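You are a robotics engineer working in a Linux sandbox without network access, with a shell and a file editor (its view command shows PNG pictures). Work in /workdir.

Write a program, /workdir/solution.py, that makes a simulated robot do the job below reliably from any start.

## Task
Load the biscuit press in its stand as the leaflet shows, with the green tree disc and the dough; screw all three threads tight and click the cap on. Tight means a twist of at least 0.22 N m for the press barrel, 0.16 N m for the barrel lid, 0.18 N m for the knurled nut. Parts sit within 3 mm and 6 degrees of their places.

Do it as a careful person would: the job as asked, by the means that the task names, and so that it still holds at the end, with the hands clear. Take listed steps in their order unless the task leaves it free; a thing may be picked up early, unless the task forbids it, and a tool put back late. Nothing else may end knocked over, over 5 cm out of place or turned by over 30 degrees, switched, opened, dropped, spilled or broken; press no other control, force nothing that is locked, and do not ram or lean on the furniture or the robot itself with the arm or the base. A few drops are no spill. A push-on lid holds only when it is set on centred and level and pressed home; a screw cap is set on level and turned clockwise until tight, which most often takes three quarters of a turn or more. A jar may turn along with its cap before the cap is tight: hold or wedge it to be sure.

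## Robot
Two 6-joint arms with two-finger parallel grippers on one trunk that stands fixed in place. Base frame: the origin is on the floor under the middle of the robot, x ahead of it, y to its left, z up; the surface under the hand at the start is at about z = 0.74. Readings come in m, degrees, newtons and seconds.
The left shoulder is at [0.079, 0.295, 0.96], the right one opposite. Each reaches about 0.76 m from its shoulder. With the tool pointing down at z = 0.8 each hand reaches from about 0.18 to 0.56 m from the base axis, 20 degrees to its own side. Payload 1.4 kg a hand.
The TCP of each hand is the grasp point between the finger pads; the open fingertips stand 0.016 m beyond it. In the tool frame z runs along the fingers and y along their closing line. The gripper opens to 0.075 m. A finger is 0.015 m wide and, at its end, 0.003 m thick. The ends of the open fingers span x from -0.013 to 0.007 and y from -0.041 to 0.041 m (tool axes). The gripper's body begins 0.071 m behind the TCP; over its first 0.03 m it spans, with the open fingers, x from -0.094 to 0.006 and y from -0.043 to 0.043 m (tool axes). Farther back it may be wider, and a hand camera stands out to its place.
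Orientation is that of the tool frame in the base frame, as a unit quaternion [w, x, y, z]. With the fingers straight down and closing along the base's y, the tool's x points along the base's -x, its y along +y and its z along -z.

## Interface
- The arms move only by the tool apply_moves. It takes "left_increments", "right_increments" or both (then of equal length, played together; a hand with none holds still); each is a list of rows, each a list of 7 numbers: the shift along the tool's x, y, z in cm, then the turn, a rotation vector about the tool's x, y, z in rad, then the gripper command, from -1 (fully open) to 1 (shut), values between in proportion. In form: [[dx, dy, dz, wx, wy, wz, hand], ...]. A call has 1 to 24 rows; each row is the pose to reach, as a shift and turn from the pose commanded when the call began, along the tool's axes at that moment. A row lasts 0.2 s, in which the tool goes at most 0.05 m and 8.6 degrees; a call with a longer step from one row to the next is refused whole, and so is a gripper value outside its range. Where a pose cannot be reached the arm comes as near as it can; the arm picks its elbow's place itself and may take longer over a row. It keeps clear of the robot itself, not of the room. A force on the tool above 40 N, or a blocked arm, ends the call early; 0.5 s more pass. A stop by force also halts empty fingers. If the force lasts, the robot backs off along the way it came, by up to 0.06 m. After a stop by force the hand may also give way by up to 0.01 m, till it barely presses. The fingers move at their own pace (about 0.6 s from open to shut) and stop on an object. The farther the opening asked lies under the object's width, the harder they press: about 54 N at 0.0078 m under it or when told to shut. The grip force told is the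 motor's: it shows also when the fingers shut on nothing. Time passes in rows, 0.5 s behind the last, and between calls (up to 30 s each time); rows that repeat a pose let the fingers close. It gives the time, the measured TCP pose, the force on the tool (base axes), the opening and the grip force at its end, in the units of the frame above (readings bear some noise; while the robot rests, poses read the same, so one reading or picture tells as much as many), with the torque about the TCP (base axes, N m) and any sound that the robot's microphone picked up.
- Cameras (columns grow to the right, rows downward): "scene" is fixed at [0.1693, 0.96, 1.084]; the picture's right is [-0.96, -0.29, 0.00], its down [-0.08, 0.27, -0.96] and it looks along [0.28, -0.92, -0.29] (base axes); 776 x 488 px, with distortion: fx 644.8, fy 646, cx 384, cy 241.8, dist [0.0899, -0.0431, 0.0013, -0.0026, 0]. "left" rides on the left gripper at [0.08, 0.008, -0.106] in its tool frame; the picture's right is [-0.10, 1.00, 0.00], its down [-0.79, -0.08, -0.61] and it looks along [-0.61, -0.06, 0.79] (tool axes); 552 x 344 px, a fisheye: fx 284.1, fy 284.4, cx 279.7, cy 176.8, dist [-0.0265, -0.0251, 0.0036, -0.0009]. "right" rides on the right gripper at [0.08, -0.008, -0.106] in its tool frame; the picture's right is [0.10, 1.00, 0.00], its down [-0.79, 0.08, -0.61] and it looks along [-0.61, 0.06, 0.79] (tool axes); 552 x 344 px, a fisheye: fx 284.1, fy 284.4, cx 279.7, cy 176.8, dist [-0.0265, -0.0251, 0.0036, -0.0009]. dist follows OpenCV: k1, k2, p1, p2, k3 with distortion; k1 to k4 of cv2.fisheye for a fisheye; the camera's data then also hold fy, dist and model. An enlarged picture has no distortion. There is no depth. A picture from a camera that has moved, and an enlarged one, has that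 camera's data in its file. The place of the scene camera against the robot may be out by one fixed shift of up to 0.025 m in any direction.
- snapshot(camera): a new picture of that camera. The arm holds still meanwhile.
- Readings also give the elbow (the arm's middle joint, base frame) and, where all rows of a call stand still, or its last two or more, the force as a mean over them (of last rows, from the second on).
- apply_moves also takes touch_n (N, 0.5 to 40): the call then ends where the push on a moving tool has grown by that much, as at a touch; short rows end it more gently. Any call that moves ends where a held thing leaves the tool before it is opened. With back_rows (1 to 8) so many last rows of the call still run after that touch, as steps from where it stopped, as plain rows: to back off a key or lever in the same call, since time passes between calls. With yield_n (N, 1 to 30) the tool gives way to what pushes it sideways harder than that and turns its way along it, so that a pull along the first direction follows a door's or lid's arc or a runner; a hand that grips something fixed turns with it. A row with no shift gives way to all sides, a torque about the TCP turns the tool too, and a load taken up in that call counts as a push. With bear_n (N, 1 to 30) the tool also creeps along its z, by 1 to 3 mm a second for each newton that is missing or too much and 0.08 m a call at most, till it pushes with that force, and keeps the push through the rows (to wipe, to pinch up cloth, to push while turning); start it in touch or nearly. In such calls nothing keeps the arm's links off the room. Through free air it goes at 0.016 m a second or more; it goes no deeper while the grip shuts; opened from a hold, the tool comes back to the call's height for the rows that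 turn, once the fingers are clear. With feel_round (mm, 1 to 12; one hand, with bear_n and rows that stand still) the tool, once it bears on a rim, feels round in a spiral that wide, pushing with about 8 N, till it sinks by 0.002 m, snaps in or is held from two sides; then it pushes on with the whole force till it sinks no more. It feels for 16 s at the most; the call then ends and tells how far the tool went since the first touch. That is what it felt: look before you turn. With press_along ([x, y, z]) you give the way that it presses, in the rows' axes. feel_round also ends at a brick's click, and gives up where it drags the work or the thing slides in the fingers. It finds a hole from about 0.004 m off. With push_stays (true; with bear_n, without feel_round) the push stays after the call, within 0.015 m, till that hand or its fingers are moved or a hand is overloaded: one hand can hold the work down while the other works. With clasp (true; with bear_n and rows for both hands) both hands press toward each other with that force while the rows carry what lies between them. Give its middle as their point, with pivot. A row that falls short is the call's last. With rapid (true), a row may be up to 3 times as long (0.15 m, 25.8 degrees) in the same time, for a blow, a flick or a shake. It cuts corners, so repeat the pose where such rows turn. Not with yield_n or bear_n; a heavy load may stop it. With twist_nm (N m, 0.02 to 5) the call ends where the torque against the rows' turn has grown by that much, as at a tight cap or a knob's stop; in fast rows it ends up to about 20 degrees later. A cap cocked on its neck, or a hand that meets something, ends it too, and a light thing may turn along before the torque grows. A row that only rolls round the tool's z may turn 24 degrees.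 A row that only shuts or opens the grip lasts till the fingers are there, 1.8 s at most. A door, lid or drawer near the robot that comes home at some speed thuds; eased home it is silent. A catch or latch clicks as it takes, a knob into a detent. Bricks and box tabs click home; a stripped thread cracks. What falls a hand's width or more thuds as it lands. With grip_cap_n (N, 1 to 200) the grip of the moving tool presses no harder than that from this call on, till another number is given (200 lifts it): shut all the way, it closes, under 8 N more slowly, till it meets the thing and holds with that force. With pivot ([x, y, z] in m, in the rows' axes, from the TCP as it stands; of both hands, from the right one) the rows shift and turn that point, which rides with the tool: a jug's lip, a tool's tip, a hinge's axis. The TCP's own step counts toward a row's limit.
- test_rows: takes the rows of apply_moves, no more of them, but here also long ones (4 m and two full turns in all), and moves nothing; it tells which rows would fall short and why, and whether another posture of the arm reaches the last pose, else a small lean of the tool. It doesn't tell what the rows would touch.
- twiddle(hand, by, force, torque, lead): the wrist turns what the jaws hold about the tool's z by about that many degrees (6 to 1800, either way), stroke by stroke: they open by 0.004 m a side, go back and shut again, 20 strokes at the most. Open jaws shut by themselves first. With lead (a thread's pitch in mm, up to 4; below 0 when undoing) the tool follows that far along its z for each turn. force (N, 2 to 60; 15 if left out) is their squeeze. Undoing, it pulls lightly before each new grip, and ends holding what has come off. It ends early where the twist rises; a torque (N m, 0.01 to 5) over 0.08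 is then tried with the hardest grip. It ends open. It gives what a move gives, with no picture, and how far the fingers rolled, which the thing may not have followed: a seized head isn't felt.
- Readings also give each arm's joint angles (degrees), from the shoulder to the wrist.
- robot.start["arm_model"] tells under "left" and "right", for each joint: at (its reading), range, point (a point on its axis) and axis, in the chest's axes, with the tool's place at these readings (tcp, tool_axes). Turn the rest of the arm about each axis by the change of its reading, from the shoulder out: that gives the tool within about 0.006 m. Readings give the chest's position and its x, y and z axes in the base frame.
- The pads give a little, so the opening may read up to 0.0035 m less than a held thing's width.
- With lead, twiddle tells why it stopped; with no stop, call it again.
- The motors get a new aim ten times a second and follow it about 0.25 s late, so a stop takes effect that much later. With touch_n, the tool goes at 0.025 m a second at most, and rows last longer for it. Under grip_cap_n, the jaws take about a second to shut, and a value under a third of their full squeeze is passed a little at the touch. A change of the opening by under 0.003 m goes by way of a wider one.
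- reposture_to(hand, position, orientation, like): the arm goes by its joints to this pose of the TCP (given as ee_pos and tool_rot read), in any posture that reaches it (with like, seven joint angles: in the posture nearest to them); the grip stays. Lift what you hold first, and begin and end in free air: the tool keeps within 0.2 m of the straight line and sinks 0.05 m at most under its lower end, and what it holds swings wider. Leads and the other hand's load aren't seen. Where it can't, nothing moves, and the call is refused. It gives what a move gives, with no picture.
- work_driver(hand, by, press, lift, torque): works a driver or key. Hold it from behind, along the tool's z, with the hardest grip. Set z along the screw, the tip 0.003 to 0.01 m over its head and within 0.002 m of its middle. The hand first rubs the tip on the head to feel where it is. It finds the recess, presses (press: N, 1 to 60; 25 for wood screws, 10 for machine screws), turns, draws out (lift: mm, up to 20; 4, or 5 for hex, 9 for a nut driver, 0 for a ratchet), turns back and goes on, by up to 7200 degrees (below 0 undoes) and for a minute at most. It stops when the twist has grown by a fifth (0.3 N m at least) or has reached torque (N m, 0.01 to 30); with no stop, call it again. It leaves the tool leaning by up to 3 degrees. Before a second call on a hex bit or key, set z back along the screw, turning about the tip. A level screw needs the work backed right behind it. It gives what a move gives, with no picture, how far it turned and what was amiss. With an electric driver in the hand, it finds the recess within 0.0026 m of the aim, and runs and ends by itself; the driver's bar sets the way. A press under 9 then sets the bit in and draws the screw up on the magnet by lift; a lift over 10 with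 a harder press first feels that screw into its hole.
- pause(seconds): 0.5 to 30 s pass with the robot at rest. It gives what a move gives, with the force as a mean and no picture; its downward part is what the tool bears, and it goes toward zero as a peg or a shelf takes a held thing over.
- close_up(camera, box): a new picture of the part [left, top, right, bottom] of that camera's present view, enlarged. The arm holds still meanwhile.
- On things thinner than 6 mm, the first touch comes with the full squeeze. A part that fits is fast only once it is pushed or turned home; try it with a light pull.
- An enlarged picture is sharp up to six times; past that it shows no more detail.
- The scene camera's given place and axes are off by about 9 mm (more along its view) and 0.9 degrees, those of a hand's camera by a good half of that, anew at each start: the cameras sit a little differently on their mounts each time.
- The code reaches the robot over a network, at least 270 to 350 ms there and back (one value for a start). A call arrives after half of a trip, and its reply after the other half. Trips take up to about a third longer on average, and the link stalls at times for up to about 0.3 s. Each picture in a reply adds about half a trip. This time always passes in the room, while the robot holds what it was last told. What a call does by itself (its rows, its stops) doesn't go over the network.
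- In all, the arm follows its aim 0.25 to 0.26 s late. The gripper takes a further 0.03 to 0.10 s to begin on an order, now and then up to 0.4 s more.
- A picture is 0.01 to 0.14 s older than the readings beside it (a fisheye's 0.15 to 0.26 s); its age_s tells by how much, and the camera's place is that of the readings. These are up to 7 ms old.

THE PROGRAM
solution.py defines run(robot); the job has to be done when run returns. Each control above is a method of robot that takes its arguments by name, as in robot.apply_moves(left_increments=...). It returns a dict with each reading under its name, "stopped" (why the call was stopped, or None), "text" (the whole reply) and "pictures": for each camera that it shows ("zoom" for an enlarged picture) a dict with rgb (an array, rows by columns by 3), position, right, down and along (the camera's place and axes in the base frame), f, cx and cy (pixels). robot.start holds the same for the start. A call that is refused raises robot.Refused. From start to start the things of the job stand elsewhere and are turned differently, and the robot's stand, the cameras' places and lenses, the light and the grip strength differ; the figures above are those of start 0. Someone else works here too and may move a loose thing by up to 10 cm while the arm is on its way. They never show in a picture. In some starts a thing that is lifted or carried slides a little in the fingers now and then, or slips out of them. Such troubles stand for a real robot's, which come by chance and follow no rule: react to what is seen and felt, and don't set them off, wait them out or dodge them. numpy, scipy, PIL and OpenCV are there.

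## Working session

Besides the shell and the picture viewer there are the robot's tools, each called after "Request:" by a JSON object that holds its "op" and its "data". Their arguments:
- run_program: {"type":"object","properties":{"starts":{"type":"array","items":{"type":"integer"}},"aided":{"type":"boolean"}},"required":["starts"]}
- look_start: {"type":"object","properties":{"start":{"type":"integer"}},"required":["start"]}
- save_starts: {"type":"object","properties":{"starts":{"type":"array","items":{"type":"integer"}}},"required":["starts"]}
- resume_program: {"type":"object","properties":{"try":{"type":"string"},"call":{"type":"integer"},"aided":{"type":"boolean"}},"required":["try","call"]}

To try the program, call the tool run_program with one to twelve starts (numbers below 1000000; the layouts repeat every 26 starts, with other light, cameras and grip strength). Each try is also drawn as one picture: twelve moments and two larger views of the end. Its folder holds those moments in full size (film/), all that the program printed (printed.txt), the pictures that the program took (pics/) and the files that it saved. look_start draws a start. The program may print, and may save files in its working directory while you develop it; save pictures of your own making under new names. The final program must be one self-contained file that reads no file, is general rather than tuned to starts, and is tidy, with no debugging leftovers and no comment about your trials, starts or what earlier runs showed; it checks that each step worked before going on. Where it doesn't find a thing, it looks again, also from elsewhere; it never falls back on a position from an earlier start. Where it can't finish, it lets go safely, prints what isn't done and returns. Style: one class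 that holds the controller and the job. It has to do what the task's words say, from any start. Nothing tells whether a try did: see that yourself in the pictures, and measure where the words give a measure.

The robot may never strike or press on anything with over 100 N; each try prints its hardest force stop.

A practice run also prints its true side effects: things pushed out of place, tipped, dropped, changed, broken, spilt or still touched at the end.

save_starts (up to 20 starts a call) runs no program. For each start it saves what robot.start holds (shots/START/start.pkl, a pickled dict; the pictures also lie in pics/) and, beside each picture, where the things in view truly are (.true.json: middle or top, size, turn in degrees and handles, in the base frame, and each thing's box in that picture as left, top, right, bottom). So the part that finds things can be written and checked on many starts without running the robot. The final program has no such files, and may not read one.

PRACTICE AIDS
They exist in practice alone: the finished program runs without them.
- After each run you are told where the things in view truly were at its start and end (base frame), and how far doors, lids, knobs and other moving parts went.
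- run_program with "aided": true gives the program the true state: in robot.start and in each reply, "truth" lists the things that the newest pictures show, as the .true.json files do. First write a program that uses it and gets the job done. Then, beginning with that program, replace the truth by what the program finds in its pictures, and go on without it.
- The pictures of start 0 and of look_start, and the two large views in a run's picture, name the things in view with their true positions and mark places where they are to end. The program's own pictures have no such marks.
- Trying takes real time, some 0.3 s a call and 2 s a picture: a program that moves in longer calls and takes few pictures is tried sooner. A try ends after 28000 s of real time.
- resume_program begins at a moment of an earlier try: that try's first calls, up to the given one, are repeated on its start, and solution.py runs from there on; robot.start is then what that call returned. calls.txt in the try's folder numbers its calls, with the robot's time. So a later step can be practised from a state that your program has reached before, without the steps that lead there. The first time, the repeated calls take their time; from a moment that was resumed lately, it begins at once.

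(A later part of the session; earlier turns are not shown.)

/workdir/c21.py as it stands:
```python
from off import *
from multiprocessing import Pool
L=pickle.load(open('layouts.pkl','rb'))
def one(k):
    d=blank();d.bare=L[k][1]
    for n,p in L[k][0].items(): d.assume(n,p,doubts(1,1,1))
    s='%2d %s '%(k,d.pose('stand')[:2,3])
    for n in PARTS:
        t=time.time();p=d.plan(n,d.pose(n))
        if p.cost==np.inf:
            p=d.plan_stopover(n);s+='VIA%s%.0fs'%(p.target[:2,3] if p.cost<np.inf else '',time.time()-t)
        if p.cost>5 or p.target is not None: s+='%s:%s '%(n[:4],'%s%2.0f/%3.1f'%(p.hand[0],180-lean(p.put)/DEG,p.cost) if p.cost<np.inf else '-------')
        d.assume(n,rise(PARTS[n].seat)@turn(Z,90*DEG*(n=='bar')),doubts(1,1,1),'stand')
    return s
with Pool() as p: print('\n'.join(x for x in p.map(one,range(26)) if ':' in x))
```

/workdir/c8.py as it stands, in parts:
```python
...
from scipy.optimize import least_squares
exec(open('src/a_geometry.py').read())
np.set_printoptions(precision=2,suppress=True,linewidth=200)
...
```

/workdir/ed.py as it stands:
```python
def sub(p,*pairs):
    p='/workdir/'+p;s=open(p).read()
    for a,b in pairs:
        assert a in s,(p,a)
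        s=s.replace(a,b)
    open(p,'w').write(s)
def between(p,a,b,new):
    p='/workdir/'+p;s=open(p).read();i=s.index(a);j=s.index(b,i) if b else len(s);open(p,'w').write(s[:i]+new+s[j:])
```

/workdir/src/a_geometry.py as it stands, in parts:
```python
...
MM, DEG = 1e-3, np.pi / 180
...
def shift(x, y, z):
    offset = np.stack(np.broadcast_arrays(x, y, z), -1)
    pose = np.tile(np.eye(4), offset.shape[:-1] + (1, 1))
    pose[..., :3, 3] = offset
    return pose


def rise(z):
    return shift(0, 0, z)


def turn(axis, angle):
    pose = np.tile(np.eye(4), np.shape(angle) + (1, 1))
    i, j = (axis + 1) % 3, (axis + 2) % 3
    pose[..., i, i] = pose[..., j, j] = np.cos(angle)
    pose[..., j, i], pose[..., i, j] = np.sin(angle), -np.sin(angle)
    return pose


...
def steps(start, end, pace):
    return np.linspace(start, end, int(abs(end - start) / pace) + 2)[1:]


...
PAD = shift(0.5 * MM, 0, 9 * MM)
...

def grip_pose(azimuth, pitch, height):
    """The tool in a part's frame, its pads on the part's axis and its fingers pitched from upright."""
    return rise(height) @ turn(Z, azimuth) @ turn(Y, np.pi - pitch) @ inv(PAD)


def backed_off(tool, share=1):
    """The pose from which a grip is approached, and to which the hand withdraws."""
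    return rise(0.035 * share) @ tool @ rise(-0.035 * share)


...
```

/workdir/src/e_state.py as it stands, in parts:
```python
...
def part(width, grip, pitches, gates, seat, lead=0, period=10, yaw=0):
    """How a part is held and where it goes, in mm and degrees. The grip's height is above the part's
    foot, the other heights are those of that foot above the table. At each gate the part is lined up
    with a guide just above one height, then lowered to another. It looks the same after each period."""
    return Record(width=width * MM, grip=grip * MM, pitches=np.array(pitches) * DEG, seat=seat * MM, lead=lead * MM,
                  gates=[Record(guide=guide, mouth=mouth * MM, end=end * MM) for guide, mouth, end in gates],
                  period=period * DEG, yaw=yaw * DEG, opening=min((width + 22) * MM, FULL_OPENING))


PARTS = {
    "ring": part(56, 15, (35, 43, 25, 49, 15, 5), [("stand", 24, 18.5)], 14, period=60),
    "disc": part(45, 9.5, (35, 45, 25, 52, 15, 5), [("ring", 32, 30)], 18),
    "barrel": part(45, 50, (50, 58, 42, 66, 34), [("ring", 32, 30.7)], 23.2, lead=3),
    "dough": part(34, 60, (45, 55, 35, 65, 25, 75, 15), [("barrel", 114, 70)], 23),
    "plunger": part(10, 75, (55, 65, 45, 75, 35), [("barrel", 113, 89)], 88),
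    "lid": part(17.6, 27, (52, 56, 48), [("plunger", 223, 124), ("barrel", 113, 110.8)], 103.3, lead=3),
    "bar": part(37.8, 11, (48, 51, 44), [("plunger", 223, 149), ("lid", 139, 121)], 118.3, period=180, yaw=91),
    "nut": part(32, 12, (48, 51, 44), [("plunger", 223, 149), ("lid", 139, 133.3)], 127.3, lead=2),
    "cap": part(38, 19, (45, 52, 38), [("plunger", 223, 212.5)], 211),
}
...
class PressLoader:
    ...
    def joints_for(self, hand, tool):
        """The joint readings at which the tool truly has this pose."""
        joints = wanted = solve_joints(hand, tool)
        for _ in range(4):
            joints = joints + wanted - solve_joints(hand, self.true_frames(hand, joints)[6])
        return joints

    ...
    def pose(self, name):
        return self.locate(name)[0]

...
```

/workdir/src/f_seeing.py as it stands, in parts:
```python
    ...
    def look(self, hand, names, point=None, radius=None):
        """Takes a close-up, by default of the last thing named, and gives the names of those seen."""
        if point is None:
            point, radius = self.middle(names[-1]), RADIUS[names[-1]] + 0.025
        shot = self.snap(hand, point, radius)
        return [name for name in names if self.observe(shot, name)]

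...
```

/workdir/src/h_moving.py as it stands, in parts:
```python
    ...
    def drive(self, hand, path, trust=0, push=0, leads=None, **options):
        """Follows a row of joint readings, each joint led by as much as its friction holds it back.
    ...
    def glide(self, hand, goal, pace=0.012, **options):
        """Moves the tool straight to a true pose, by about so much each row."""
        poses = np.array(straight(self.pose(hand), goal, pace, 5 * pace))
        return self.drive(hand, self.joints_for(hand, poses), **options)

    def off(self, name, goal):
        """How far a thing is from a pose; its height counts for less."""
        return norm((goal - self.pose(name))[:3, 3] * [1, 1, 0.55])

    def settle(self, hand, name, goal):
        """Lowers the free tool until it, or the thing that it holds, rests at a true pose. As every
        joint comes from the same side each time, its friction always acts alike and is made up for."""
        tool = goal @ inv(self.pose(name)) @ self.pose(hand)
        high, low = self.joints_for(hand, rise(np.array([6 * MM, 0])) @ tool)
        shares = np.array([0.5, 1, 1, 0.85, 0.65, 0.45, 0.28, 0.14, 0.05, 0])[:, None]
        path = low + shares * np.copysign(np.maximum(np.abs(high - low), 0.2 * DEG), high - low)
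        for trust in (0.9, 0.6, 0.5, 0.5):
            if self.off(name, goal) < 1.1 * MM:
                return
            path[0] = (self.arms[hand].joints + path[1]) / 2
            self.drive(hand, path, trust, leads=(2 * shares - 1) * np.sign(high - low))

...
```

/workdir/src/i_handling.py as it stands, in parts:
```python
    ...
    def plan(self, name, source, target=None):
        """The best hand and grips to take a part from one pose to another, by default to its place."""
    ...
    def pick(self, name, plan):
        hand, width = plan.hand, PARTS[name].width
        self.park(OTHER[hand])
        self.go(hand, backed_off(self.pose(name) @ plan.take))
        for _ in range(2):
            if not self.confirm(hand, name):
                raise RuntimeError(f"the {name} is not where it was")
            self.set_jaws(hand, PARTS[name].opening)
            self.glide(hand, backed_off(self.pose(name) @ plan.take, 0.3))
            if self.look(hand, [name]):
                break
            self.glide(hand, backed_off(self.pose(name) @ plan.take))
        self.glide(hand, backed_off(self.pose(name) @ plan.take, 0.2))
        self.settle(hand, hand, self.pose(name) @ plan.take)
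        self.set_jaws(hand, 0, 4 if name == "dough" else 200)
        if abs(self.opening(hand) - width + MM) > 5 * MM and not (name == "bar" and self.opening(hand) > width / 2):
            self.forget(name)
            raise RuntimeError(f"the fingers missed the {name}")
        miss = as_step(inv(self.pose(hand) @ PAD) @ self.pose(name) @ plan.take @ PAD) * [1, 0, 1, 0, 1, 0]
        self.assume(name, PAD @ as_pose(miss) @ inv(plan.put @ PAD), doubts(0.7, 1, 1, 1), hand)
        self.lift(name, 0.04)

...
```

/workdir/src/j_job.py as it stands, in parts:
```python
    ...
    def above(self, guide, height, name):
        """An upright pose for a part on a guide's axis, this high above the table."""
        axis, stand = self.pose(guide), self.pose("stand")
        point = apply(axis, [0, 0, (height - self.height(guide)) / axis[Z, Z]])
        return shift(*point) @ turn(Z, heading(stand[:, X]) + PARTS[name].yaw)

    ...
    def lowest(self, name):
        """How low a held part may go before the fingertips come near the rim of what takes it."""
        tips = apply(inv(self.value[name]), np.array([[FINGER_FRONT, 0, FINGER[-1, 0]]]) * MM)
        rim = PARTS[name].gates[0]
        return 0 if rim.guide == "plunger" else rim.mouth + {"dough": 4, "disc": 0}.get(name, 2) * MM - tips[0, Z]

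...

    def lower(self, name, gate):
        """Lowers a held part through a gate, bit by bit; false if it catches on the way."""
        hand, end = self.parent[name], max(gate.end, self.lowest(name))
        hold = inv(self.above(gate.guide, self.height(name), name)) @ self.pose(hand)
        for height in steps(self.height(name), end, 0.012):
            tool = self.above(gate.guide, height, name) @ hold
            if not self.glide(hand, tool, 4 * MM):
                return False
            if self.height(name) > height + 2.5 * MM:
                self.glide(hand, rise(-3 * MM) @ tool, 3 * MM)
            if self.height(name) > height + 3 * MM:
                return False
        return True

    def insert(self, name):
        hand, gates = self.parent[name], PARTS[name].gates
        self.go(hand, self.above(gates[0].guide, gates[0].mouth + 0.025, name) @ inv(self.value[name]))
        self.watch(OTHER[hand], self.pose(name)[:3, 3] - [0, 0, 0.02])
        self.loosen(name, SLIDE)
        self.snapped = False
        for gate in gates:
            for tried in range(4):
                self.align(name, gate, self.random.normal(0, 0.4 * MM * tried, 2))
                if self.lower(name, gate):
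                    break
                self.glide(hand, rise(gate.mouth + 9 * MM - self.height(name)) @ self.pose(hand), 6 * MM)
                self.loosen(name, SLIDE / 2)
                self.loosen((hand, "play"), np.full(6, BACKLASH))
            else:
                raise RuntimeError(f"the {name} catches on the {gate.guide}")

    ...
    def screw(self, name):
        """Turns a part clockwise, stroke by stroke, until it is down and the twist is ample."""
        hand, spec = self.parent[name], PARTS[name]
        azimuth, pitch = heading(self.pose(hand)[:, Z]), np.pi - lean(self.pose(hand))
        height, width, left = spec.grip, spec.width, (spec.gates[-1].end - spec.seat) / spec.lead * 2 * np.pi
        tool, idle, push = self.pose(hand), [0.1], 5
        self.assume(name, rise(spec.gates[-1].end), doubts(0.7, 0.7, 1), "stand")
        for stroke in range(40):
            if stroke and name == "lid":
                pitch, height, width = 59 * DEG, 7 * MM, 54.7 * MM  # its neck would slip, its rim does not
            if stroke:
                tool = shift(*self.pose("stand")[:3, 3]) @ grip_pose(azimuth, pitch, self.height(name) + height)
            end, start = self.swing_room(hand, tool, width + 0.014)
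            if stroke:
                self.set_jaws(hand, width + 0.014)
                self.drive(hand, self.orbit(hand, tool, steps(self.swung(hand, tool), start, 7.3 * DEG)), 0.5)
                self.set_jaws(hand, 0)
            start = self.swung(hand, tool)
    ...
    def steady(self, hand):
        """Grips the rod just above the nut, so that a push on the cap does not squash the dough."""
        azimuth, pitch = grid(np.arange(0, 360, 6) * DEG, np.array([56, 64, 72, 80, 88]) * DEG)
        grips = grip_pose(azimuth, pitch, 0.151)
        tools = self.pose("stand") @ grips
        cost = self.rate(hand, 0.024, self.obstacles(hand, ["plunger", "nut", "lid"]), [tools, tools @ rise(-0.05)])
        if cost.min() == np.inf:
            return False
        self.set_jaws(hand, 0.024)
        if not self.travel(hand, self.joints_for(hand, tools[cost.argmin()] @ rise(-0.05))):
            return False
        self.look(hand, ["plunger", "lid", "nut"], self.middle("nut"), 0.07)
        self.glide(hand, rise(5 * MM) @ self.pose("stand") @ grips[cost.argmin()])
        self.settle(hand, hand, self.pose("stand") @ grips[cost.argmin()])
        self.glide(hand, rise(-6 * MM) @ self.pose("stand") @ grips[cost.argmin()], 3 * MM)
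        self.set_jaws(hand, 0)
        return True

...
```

```bash
cd /workdir; W=400 ./lg | sed -E "s/'(size|box|handles)': \[[^]]*\],? ?//g"
```

```text
 s1.1
   #249r stand 0.81/2/1.5 ring 0.59/5/0.8 s1.4
   #251l stand 0.72/3/1.4 ring 0.62/2/1.5 MISS-disc 0.13/0/0.7
{'name': 'tree disc', 'centre': [0.5, 0.073, 0.764], 'yaw': -103.0, 'tilt': 15, 'foot_top_z': [0.754, 0.775]} {'name': 'disc ring', 'centre': [0.499, 0.075, 0.763], 'yaw': -72.0, 'tilt': 0, 'foot_top_z': [0.754, 0.772]}
   #253 right 1 {} p [496.69  70.23 796.9 ] lag [-0.5   0.49 -5.48] F [-2.5, -2.4, -0.1] M [0.02, 0.02, -0.02] w 0.0 38.6
   #254 right 5 {} p [493.55  67.3  783.39] lag [ -1.92  -3.63 -25.66] F [-1.3, -0.4, 6.7] M [-0.09, -0.01, 0.0] w 0.0 38.5
   #254 turn -0 dz -13.5 twist -0.01 w 0.0 top 18.0 pad [-5.4 -4.4 34.9] [-1.3, -0.4, 6.7]
{'name': 'tree disc', 'centre': [0.501, 0.073, 0.764], 'yaw': -103.0, 'tilt': 15, 'foot_top_z': [0.754, 0.775]} {'name': 'disc ring', 'centre': [0.499, 0.075, 0.763], 'yaw': -72.0, 'tilt': 0, 'foot_top_z': [0.754, 0.772]}
   #256 right 3 {} p [493.31  66.84 782.34] lag [-16.69 -15.98 -49.11] F [0.4, 1.0, 11.9] M [-0.03, 0.01, -0.02] w 0.0 39.3
   #256 turn 0 dz -1.0 twist -0.03 w 0.0 top 18.0 pad [-5.7 -4.8 33.9] [0.4, 1.0, 11.9]
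{'name': 'tree disc', 'centre': [0.501, 0.073, 0.764], 'yaw': -103.0, 'tilt': 14, 'foot_top_z': [0.754, 0.774]} {'name': 'disc ring', 'centre': [0.499, 0.075, 0.763], 'yaw': -72.0, 'tilt': 0, 'foot_top_z': [0.754, 0.772]}
   #258 right 5 {} p [497.88  70.21 798.08] lag [ 2.37  3.55 10.51] F [-1.4, -2.5, -0.3] M [-0.01, 0.01, 0.01] w 0.0 39.1
   #259l stand 0.74/1/0.3 ring 0.60/2/1.0 MISS-disc 0.09/0/0.3
{'name': 'tree disc', 'centre': [0.501, 0.073, 0.764], 'yaw': -103.0, 'tilt': 14, 'foot_top_z': [0.754, 0.774]} {'name': 'disc ring', 'centre': [0.499, 0.075, 0.763], 'yaw': -72.0, 'tilt': 0, 'foot_top_z': [0.754, 0.772]}
   #261 right 4 {} p [509.68  59.19 797.17] lag [-0.65 -1.88 -5.79] F [-4.4, -3.4, 0.3] M [0.02, 0.01, -0.04] w 0.0 39.2
   #262 right 5 {} p [506.52  56.9  787.41] lag [ -6.34  -1.22 -29.72] F [0.4, -0.5, 6.7] M [-0.06, 0.04, 0.02] w 0.0 38.6
   #262 turn -0 dz -9.8 twist 0.02 w 0.0 top 18.0 pad [  7.6 -14.7  39. ] [0.4, -0.5, 6.7]
{'name': 'tree disc', 'centre': [0.501, 0.073, 0.764], 'yaw': -102.0, 'tilt': 14, 'foot_top_z': [0.754, 0.774]} {'name': 'disc ring', 'centre': [0.5, 0.075, 0.763], 'yaw': -72.0, 'tilt': 0, 'foot_top_z': [0.754, 0.772]}
   #264 right 3 {} p [505.99  56.83 785.72] lag [-21.91 -12.57 -52.65] F [-3.1, -3.5, 10.3] M [-0.01, -0.07, 0.01] w 0.0 39.0
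   #264 turn 0 dz -1.7 twist -0.06 w 0.0 top 18.0 pad [  7.1 -14.8  37.3] [-3.1, -3.5, 10.3]
{'name': 'tree disc', 'centre': [0.501, 0.073, 0.764], 'yaw': -102.0, 'tilt': 13, 'foot_top_z': [0.754, 0.773]} {'name': 'disc ring', 'centre': [0.5, 0.075, 0.763], 'yaw': -72.0, 'tilt': 0, 'foot_top_z': [0.754, 0.772]}
   #266 right 4 {} p [507.34  60.25 798.49] lag [ 2.31  4.54 10.09] F [3.7, 3.3, -0.8] M [-0.05, 0.01, 0.0] w 0.0 39.0
   #267l stand 0.73/1/0.3 ring 0.50/2/1.0 MISS-disc 0.10/0/0.0
{'name': 'tree disc', 'centre': [0.501, 0.073, 0.764], 'yaw': -102.0, 'tilt': 13, 'foot_top_z': [0.754, 0.773]} {'name': 'disc ring', 'centre': [0.5, 0.075, 0.763], 'yaw': -72.0, 'tilt': 0, 'foot_top_z': [0.754, 0.772]}
   #269 right 8 {} p [487.22  82.24 798.32] lag [0.85 3.58 7.06] F [4.9, 3.7, -0.6] M [-0.03, 0.03, 0.08] w 0.0 39.3
   #270 right 5 {} p [483.05  78.92 780.19] lag [ -4.57  -1.84 -22.36] F [-2.9, -2.2, 4.8] M [-0.05, 0.05, -0.02] w 0.0 38.5
   #270 turn -0 dz -18.1 twist 0.04 w 0.0 top 18.0 pad [-15.9   7.3  31.7] [-2.9, -2.2, 4.8]
{'name': 'tree disc', 'centre': [0.501, 0.073, 0.764], 'yaw': -102.0, 'tilt': 13, 'foot_top_z': [0.754, 0.774]} {'name': 'disc ring', 'centre': [0.5, 0.075, 0.763], 'yaw': -72.0, 'tilt': 0, 'foot_top_z': [0.754, 0.772]}
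   #272 right 2 {} p [482.59  77.97 778.77] lag [-17.95 -15.06 -45.38] F [-2.0, -2.5, 8.2] M [-0.06, 0.0, -0.01] w 0.0 38.5
   #272 turn 0 dz -1.4 twist 0.05 w 0.0 top 18.0 pad [-16.3   6.3  30.3] [-2.0, -2.5, 8.2]
{'name': 'tree disc', 'centre': [0.501, 0.073, 0.764], 'yaw': -103.0, 'tilt': 14, 'foot_top_z': [0.754, 0.774]} {'name': 'disc ring', 'centre': [0.5, 0.075, 0.763], 'yaw': -72.0, 'tilt': 0, 'foot_top_z': [0.754, 0.772]}
   #274 right 6 {} p [488.15  82.8  803.37] lag [2.09 0.81 5.16] F [-0.4, -0.5, 0.0] M [0.02, -0.04, 0.04] w 0.0 38.8
   #275l stand 0.70/1/0.3 ring 0.45/1/1.7 MISS-disc 0.08/0/0.6
{'name': 'tree disc', 'centre': [0.501, 0.073, 0.764], 'yaw': -103.0, 'tilt': 15, 'foot_top_z': [0.754, 0.775]} {'name': 'disc ring', 'centre': [0.499, 0.075, 0.763], 'yaw': -72.0, 'tilt': 0, 'foot_top_z': [0.754, 0.772]}
```

```bash
cd /workdir && export OMP_NUM_THREADS=1 OPENBLAS_NUM_THREADS=1; python3 - <<'EOF'
from ed import *
between('src/a_geometry.py','def grip_pose','def backed_off','''def grip_pose(azimuth, pitch, height):
    """The tool in a part's frame: pads on the part's axis, fingers pitched from upright, tips this high."""
    height = height + 5.6 * MM * np.abs(np.sin(pitch)) + 6.5 * MM * np.cos(pitch)
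    return rise(height) @ turn(Z, azimuth) @ turn(Y, np.pi - pitch) @ inv(PAD)


''')
sub('src/e_state.py',('part(56, 15,','part(56, 6.5,'),('part(45, 9.5,','part(45, 2.2,'),('("ring", 32, 30)], 18','("ring", 32, 29)], 18'),('part(45, 50,','part(45, 42,'),('part(34, 60,','part(34, 52,'),('part(10, 75,','part(10, 67,'),
('part(17.6, 27,','part(17.6, 18.5,'),('part(37.8, 11,','part(37.8, 2.5,'),('part(32, 12,','part(32, 3.5,'),('part(38, 19,','part(38, 10.5,'),
("The grip's height is above the part's","The fingertips are so far above the part's"))
sub('src/j_job.py',('59 * DEG, 7 * MM,','59 * DEG, -MM,'),('pitch, 0.151)','pitch, 0.143)'))
between('src/j_job.py','    def lower(','    def insert','''    def lower(self, name, gate):
        """Lowers a held part through a gate, bit by bit, rubbing round where it catches; false if that is in vain."""
        hand, end = self.parent[name], max(gate.end, self.lowest(name))
        hold = inv(self.above(gate.guide, self.height(name), name)) @ self.pose(hand)
        angles, radii = np.arange(14) * np.pi / 4, np.r_[0, 0.7, [1.4] * 10, 0.7, 0] * MM
        for height in steps(self.height(name), end, 0.012):
            # A disc that is let go before it is past the ring's chamfer would tip and jam.
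            enough = max(height + 0.5 * MM, gate.mouth - 1.5 * MM) if name == "disc" else height + 3 * MM
            tool = self.above(gate.guide, height, name) @ hold
            if not self.glide(hand, tool, 4 * MM):
                return False
            if self.height(name) > enough - 0.5 * MM:
                rub = shift(radii * np.cos(angles), radii * np.sin(angles), -3 * MM)
                self.drive(hand, self.joints_for(hand, rub @ tool))
            if self.height(name) > enough:
                return False
        return True

''')
between('src/h_moving.py','    def off','        """Lowers the free','''    def off(self, name, goal, upward=0.55):
        """How far a thing is from a pose, with this weight on its height."""
        return norm((goal - self.pose(name))[:3, 3] * [1, 1, upward])

    def settle(self, hand, name, goal, within=1.1 * MM, upward=0.55):
''')
sub('src/h_moving.py',('self.off(name, goal) < 1.1 * MM','self.off(name, goal, upward) < within'))
sub('src/i_handling.py',('''        self.settle(hand, hand, self.pose(name) @ plan.take)
''','''        self.settle(hand, hand, self.pose(name) @ plan.take, 1.6 * MM, 0.9)
        for _ in range(3) if name == "disc" else ():
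            # The disc's lower half has to stay free, so the fingertips' height matters.
            if not self.look(hand, [name]) or self.off(hand, self.pose(name) @ plan.take, 3) < 1.8 * MM:
                break
            self.settle(hand, hand, self.pose(name) @ plan.take, 1.7 * MM, 3)
'''))
EOF
python3 c21.py; ./build.sh
```

```text
 4 [0.5  0.07] VIA[ 0.49 -0.19]7sbar:r35/6.9 VIA[ 0.53 -0.15]5scap:r56/6.3 
 9 [0.37 0.03] bar:r48/6.4 
10 [ 0.47 -0.03] bar:r48/5.3 
12 [0.53 0.05] VIA[0.35 0.08]8sbar:r51/9.2 
23 [0.39 0.12] ring:r35/8.1 
24 [0.63 0.03] VIA[0.51 0.22]4sbar:r51/12.5 
25 [0.54 0.04] VIA[ 0.57 -0.13]6sbar:r35/6.6 
```

Request:
{"op": "run_program", "data": {"starts": [30], "aided": true}}

```text
start 30: the program ran to its end; ended at 1378 s after 698 calls; force stops 0; side effects: none; picture: runs/035_start30/film.png
truly, at the start (base frame, m): filling stand middle [0.499, 0.074, 0.752], turned 48.0 degrees; disc ring middle [0.251, -0.029, 0.749], turned 4.0 degrees; tree disc middle [0.281, 0.238, 0.76], turned -32.0 degrees; chilled dough roll middle [0.272, 0.086, 0.772], turned -119.0 degrees; press plunger middle [0.473, -0.074, 0.807], turned 147.0 degrees; finger bar middle [0.596, -0.271, 0.744], turned 131.0 degrees; press barrel middle [0.502, 0.24, 0.785], turned -72.0 degrees; barrel lid middle [0.595, -0.111, 0.757], turned -161.0 degrees; knurled nut middle [0.693, -0.012, 0.746], turned -111.0 degrees; push cap middle [0.755, -0.137, 0.753], turned -9.0 degrees; heart disc middle [0.347, 0.196, 0.76], turned -32.0 degrees; disc rest middle [0.281, 0.238, 0.749], turned -32.0 degrees; star disc middle [0.215, 0.28, 0.76], turned -32.0 degrees; dough coaster middle [0.159, 0.194, 0.743], turned -45.0 degrees
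truly, at the end (base frame, m): filling stand middle [0.499, 0.075, 0.752], turned 46.0 degrees; disc ring middle [0.499, 0.075, 0.763], turned -76.0 degrees; tree disc middle [0.499, 0.074, 0.76], turned -84.0 degrees; chilled dough roll middle [0.498, 0.073, 0.795], turned -155.0 degrees; press plunger middle [0.499, 0.075, 0.895], turned 152.0 degrees; finger bar middle [0.499, 0.074, 0.863], turned 135.0 degrees; press barrel middle [0.499, 0.075, 0.808], turned 75.0 degrees; barrel lid middle [0.499, 0.075, 0.861], turned 2.0 degrees; knurled nut middle [0.499, 0.075, 0.873], turned -116.0 degrees; push cap middle [0.499, 0.075, 0.964], turned 29.0 degrees; star disc middle [0.215, 0.28, 0.76], turned -32.0 degrees; disc rest middle [0.281, 0.238, 0.749], turned -32.0 degrees; heart disc middle [0.347, 0.196, 0.76], turned -32.0 degrees; dough coaster middle [0.159, 0.194, 0.743], turned -45.0 degrees
calls 698 pics 182 real 1428 in calls 1312
```

```bash
cd /workdir; ./lq; ./lg | grep -o -E "( s[0-9.]+)+" | tr '\n' '|'
```

```text
 #13 wide left stand ring disc barrel dough plunger lid bar nut cap
 #24 wide left ring disc barrel dough plunger lid bar nut cap
 #34 wide left ring disc dough
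 #39 wide left ring disc
== checkpoint ring call 63 time 109.9 real 110
PICK ring right cost 3.1 pitch 35 at [251.91 -29.21 740.03] tilt 0 
LOWER ring stand False [0.8 -0.5 7.5] true [1. 1.] [1. 0.7 4. ] lean 0.5 grip [0.4 0.1 0. -0.5 -0.3 0.1] [-2.7, -2.7, 0.7]
LOWER ring stand True [0.2 0.3 9.6] true [0. 0.] [-0.4 -0.2 -0.3] lean 0.1 grip [0.2 0.1 0.3 -0.5 -0.3 0.1] [-2.1, -1.8, 0.7]
>> ring foot [0.3 -0. 13.4] lean 0.3 yaw 0.1 stand [500.1 73.2] 47.7 TRUE [0. 0. 14.] -72.0 0 [0.499, 0.074] 48.0
== checkpoint disc call 98 time 167.7 real 165
PICK disc right cost 3.9 pitch 35 at [281.64 238.9 758.33] tilt 0 
LOWER disc ring False [0.6 -0.9 5.3] true [4. 1.] [3. 0.2 1.9] lean 0.5 grip [-2.9 0.2 1.4 0.3 -0. -0.3] [-2.2, -1.3, 1.0]
LOWER disc ring True [-1. 0.2 7.2] true [0. 2.] [0.5 1.8 1.1] lean 0.3 grip [-3. 0.2 1.6 0.3 -0.1 -0.3] [-3.0, -2.8, 0.0]
>> disc foot [-0.1 -0.8 17.8] lean 0.4 yaw 0.1 stand [500.4 73.7] 47.9 TRUE [1. -1. 17.5] -83.0 0 [0.499, 0.074] 48.0
== checkpoint barrel call 148 time 262.1 real 246
PICK barrel left cost 0.0 pitch 50 at [501.87 239.7 740.01] tilt 0 
LOWER barrel ring True [-1.5 1.2 4.7] true [2. -1.] [-1.6 0.7 0.1] lean 0.7 grip [22.1 0. 12. 0.3 -1.5 -0.3] [-2.0, 3.2, 1.9]
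 #235 twist 0.20 0.31 0.46 0.49
>> barrel foot [-0.3 0.3 22.8] lean 0.3 yaw 0.2 stand [500.4 73.8] 47.7 TRUE [0. 0. 23.] 80.0 0 [0.499, 0.074] 48.0
== checkpoint dough call 244 time 460.9 real 476
PICK dough right cost 0.5 pitch 45 at [273.43 85.98 739.99] tilt 0 
LOWER dough barrel True [0.4 -0.8 46.2] true [0. -1.] [0. -2.3 -5.2] lean 1.3 grip [-1.3 -0.1 -0.5 -0.1 0.2 0.1] [-3.6, -2.3, -0.7]
>> dough foot [-1.8 -0.6 22.5] lean 0.0 yaw 0.7 stand [500.3 73.8] 47.7 TRUE [-1. -2. 22.5] -151.0 0 [0.499, 0.074] 48.0
== checkpoint plunger call 279 time 530.8 real 525
PICK plunger right cost 0.0 pitch 55 at [473.58 -75.35 740.02] tilt 0 
LOWER plunger barrel True [-0.7 0.4 26.7] true [0. 1.] [-0.4 0.2 0.6] lean 0.4 grip [-0.1 0.1 -0.7 0.1 0.4 -0.2] [0.7, -0.4, 0.4]
>> plunger foot [-0.1 0.7 88.3] lean 0.4 yaw 0.1 stand [500.2 73.8] 47.7 TRUE [0. 0. 87.5] 155.0 0 [0.499, 0.074] 48.0
== checkpoint lid call 309 time 580.3 real 565
PICK lid left cost 0.6 pitch 52 at [596.54 -113.16 740.06] tilt 0 
LOWER lid plunger True [-1.1 -0. 100.9] true [0. 0.] [0.2 -0.4 2.4] lean 0.6 grip [-2. 0.1 -1.8 0.2 -0.1 -0.1] [0.8, 0.5, 1.0]
LOWER lid barrel True [0.6 -0.5 6.1] true [1. -1.] [0.3 -0.7 -0.5] lean 0.3 grip [-2.1 0. -1.7 0.1 -0.2 -0.2] [-0.5, 1.6, 4.3]
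 #403 twist 0.18 0.20 0.23 0.27 0.23 0.25 0.28 0.29 0.04 0.15 0.33 0.53
>> lid foot [0.1 -0.1 103.4] lean 0.5 yaw 0.1 stand [500.7 73.6] 49.3 TRUE [0. 0. 103.5] 1.0 0 [0.499, 0.075] 46.0
== checkpoint bar call 425 time 815.6 real 830
PICK bar right cost 7.2 pitch 35 at [595.64 -271.98 739.87] tilt 0 VIA [0.48 -0.17]
Trying again: the bar is not where it was.
 #441 wide right bar
PICK bar right cost 7.0 pitch 35 at [506.03 -309.42 739.99] tilt 0 VIA [0.48 -0.18]
PICK bar left cost 3.5 pitch 51 at [476.28 -177.38 739.99] tilt 0 
LOWER bar plunger True [-0. 0.8 75.6] true [-1. 1.] [-0.3 1. 1.5] lean 0.1 grip [0.9 0.1 -0.7 0.3 0.2 -0.6] [-0.8, 0.7, 0.6]
LOWER bar lid True [-0.1 0.2 20.6] true [0. -1.] [0.3 -0.5 0.5] lean 0.1 grip [0.9 0.1 -0.8 0.4 0.3 -0.8] [-0.3, -0.1, 0.5]
>> bar foot [0.2 -0.2 118.4] lean 0.4 yaw 90.9 stand [500.9 73.9] 45.8 TRUE [0. 0. 118.5] 137.0 0 [0.499, 0.075] 46.0
== checkpoint nut call 511 time 984.5 real 976
PICK nut right cost 7.1 pitch 54 at [695. -13.01 739.94] tilt 0 VIA [0.46 -0.17]
PICK nut left cost 2.1 pitch 48 at [465.07 -170.59 740. ] tilt 0 
LOWER nut plunger True [-0.2 0.6 77. ] true [-1. -1.] [-0.9 -0.3 -1.3] lean 0.3 grip [-0. 0. -0.4 -0.1 0.1 0. ] [-0.6, 0.6, 0.4]
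LOWER nut lid False [0.9 -0.3 7.9] true [3. -3.] [2.8 -2.1 3.9] lean 1.0 grip [0.1 0. -0.6 -0.1 0.2 0. ] [-3.3, 1.5, 1.3]
LOWER nut lid True [-0.3 -0.9 8.5] true [0. -1.] [0.8 -0.7 2.1] lean 0.3 grip [-0.2 0. -0.2 -0.1 0.2 0.1] [-0.6, -0.3, 1.5]
 #618 twist 0.17 0.23 0.38 0.36 0.48 0.49
>> nut foot [0.1 0.1 127.3] lean 0.1 yaw 0.2 stand [501.1 72.8] 45.4 TRUE [0. 0. 127.] -117.0 0 [0.499, 0.075] 46.0
== checkpoint cap call 629 time 1239.2 real 1288
PICK cap right cost 10.8 pitch 57 at [755.87 -138.9 739.98] tilt 0 VIA [0.47 -0.2 ]
PICK cap right cost 0.6 pitch 45 at [481.36 -200.8 740.06] tilt 0 
LOWER cap plunger True [0.7 -0.3 13.2] true [0. -1.] [0.2 -0.2 1.5] lean 0.3 grip [-0.5 -0. 0.8 0.3 0. -0.2] [2.5, 2.0, 0.7]
 #685 twist 0.00 -0.01
 #687 apply_moves heard: snap 
 #687 twist 0.03 0.00
>> cap foot [0. 0.6 211.7] lean 0.4 yaw 0.3 stand [500.2 72.6] 45.3 TRUE [0. 0. 211.] 29.0 0 [0.499, 0.075] 46.0
The press is loaded, its three threads are tight and the cap has clicked on.

 s1.3| s4.5 s1.3| s4.1 s1.3| s4.5 s1.7| s2.7 s1.3| s2.1 s1.3| s2.8 s1.7| s2.4 s2.6 s2.2| s1.6| s4.8 s3.8 s2.0 s2.1| s2.1 s1.6 s1.9 s2.1| s2.4 s2.2 s2.3 s2.0| s1.8 s2.6 s1.3 s1.6| s2.8 s0.7 s1.0| s6.9 s1.5| s5.2 s0.7| s2.8 s2.5| s0.9| s2.3| s1.9 s2.0| s1.8| s2.4 s2.1| s3.0 s2.7 s2.8 s2.3| s2.9 s0.9| s1.1| s8.9 s3.2 s4.3 s2.1| s2.5 s4.1 s1.8| s1.4| s1.8| s6.2 s5.3 s2.7 s3.2| s2.4 s2.1| s2.9 s0.2| s2.3 s1.5|
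```

```bash
cd /workdir; ls; wc -l src/*.py; cat build.sh
```

```text
__pycache__
build.sh
c1.py
c10.py
c11.py
c12.py
c13.py
c14.py
c15.py
c16.py
c17.py
c18.py
c19.py
c2.py
c20.py
c21.py
c22.py
c23.py
c24.py
c25.py
c26.py
c27.py
c28.py
c29.py
c3.py
c30.py
c31.py
c32.py
c33.py
c34.py
c35.py
c36.py
c37.py
c38.py
c38b.py
c39.py
c4.py
c40.py
c41.py
c42.py
c43.py
c44.py
c45.py
c5.py
c6.py
c6b.py
c7.py
c8.py
c9.py
cal1.pkl
e1.py
e2.py
e3.py
ed.py
exp.py
flaws.pkl
full.py
kin.py
layouts.pkl
lg
low.py
lq
mont.py
mounts.pkl
off.py
old
pics
runs
shapes.py
shots
shw.py
solution.py
src
start0
v
vis.py
  247 src/a_geometry.py
  116 src/b_shapes.py
  156 src/c_edges.py
  125 src/d_colours.py
  109 src/dev.py
  191 src/e_state.py
  101 src/f_seeing.py
  119 src/g_finding.py
  134 src/h_moving.py
  149 src/i_handling.py
  288 src/j_job.py
 1735 total
#!/bin/sh
# build.sh        -> dev build (src/[a-z]_*.py + src/dev.py + exp.py);  build.sh final -> final program
cd /workdir
if [ "$1" = final ]; then cat src/[a-z]_*.py > solution.py; else cat src/[a-z]_*.py src/dev.py ${1:-exp.py} > solution.py; fi
python3 -m py_compile solution.py
```

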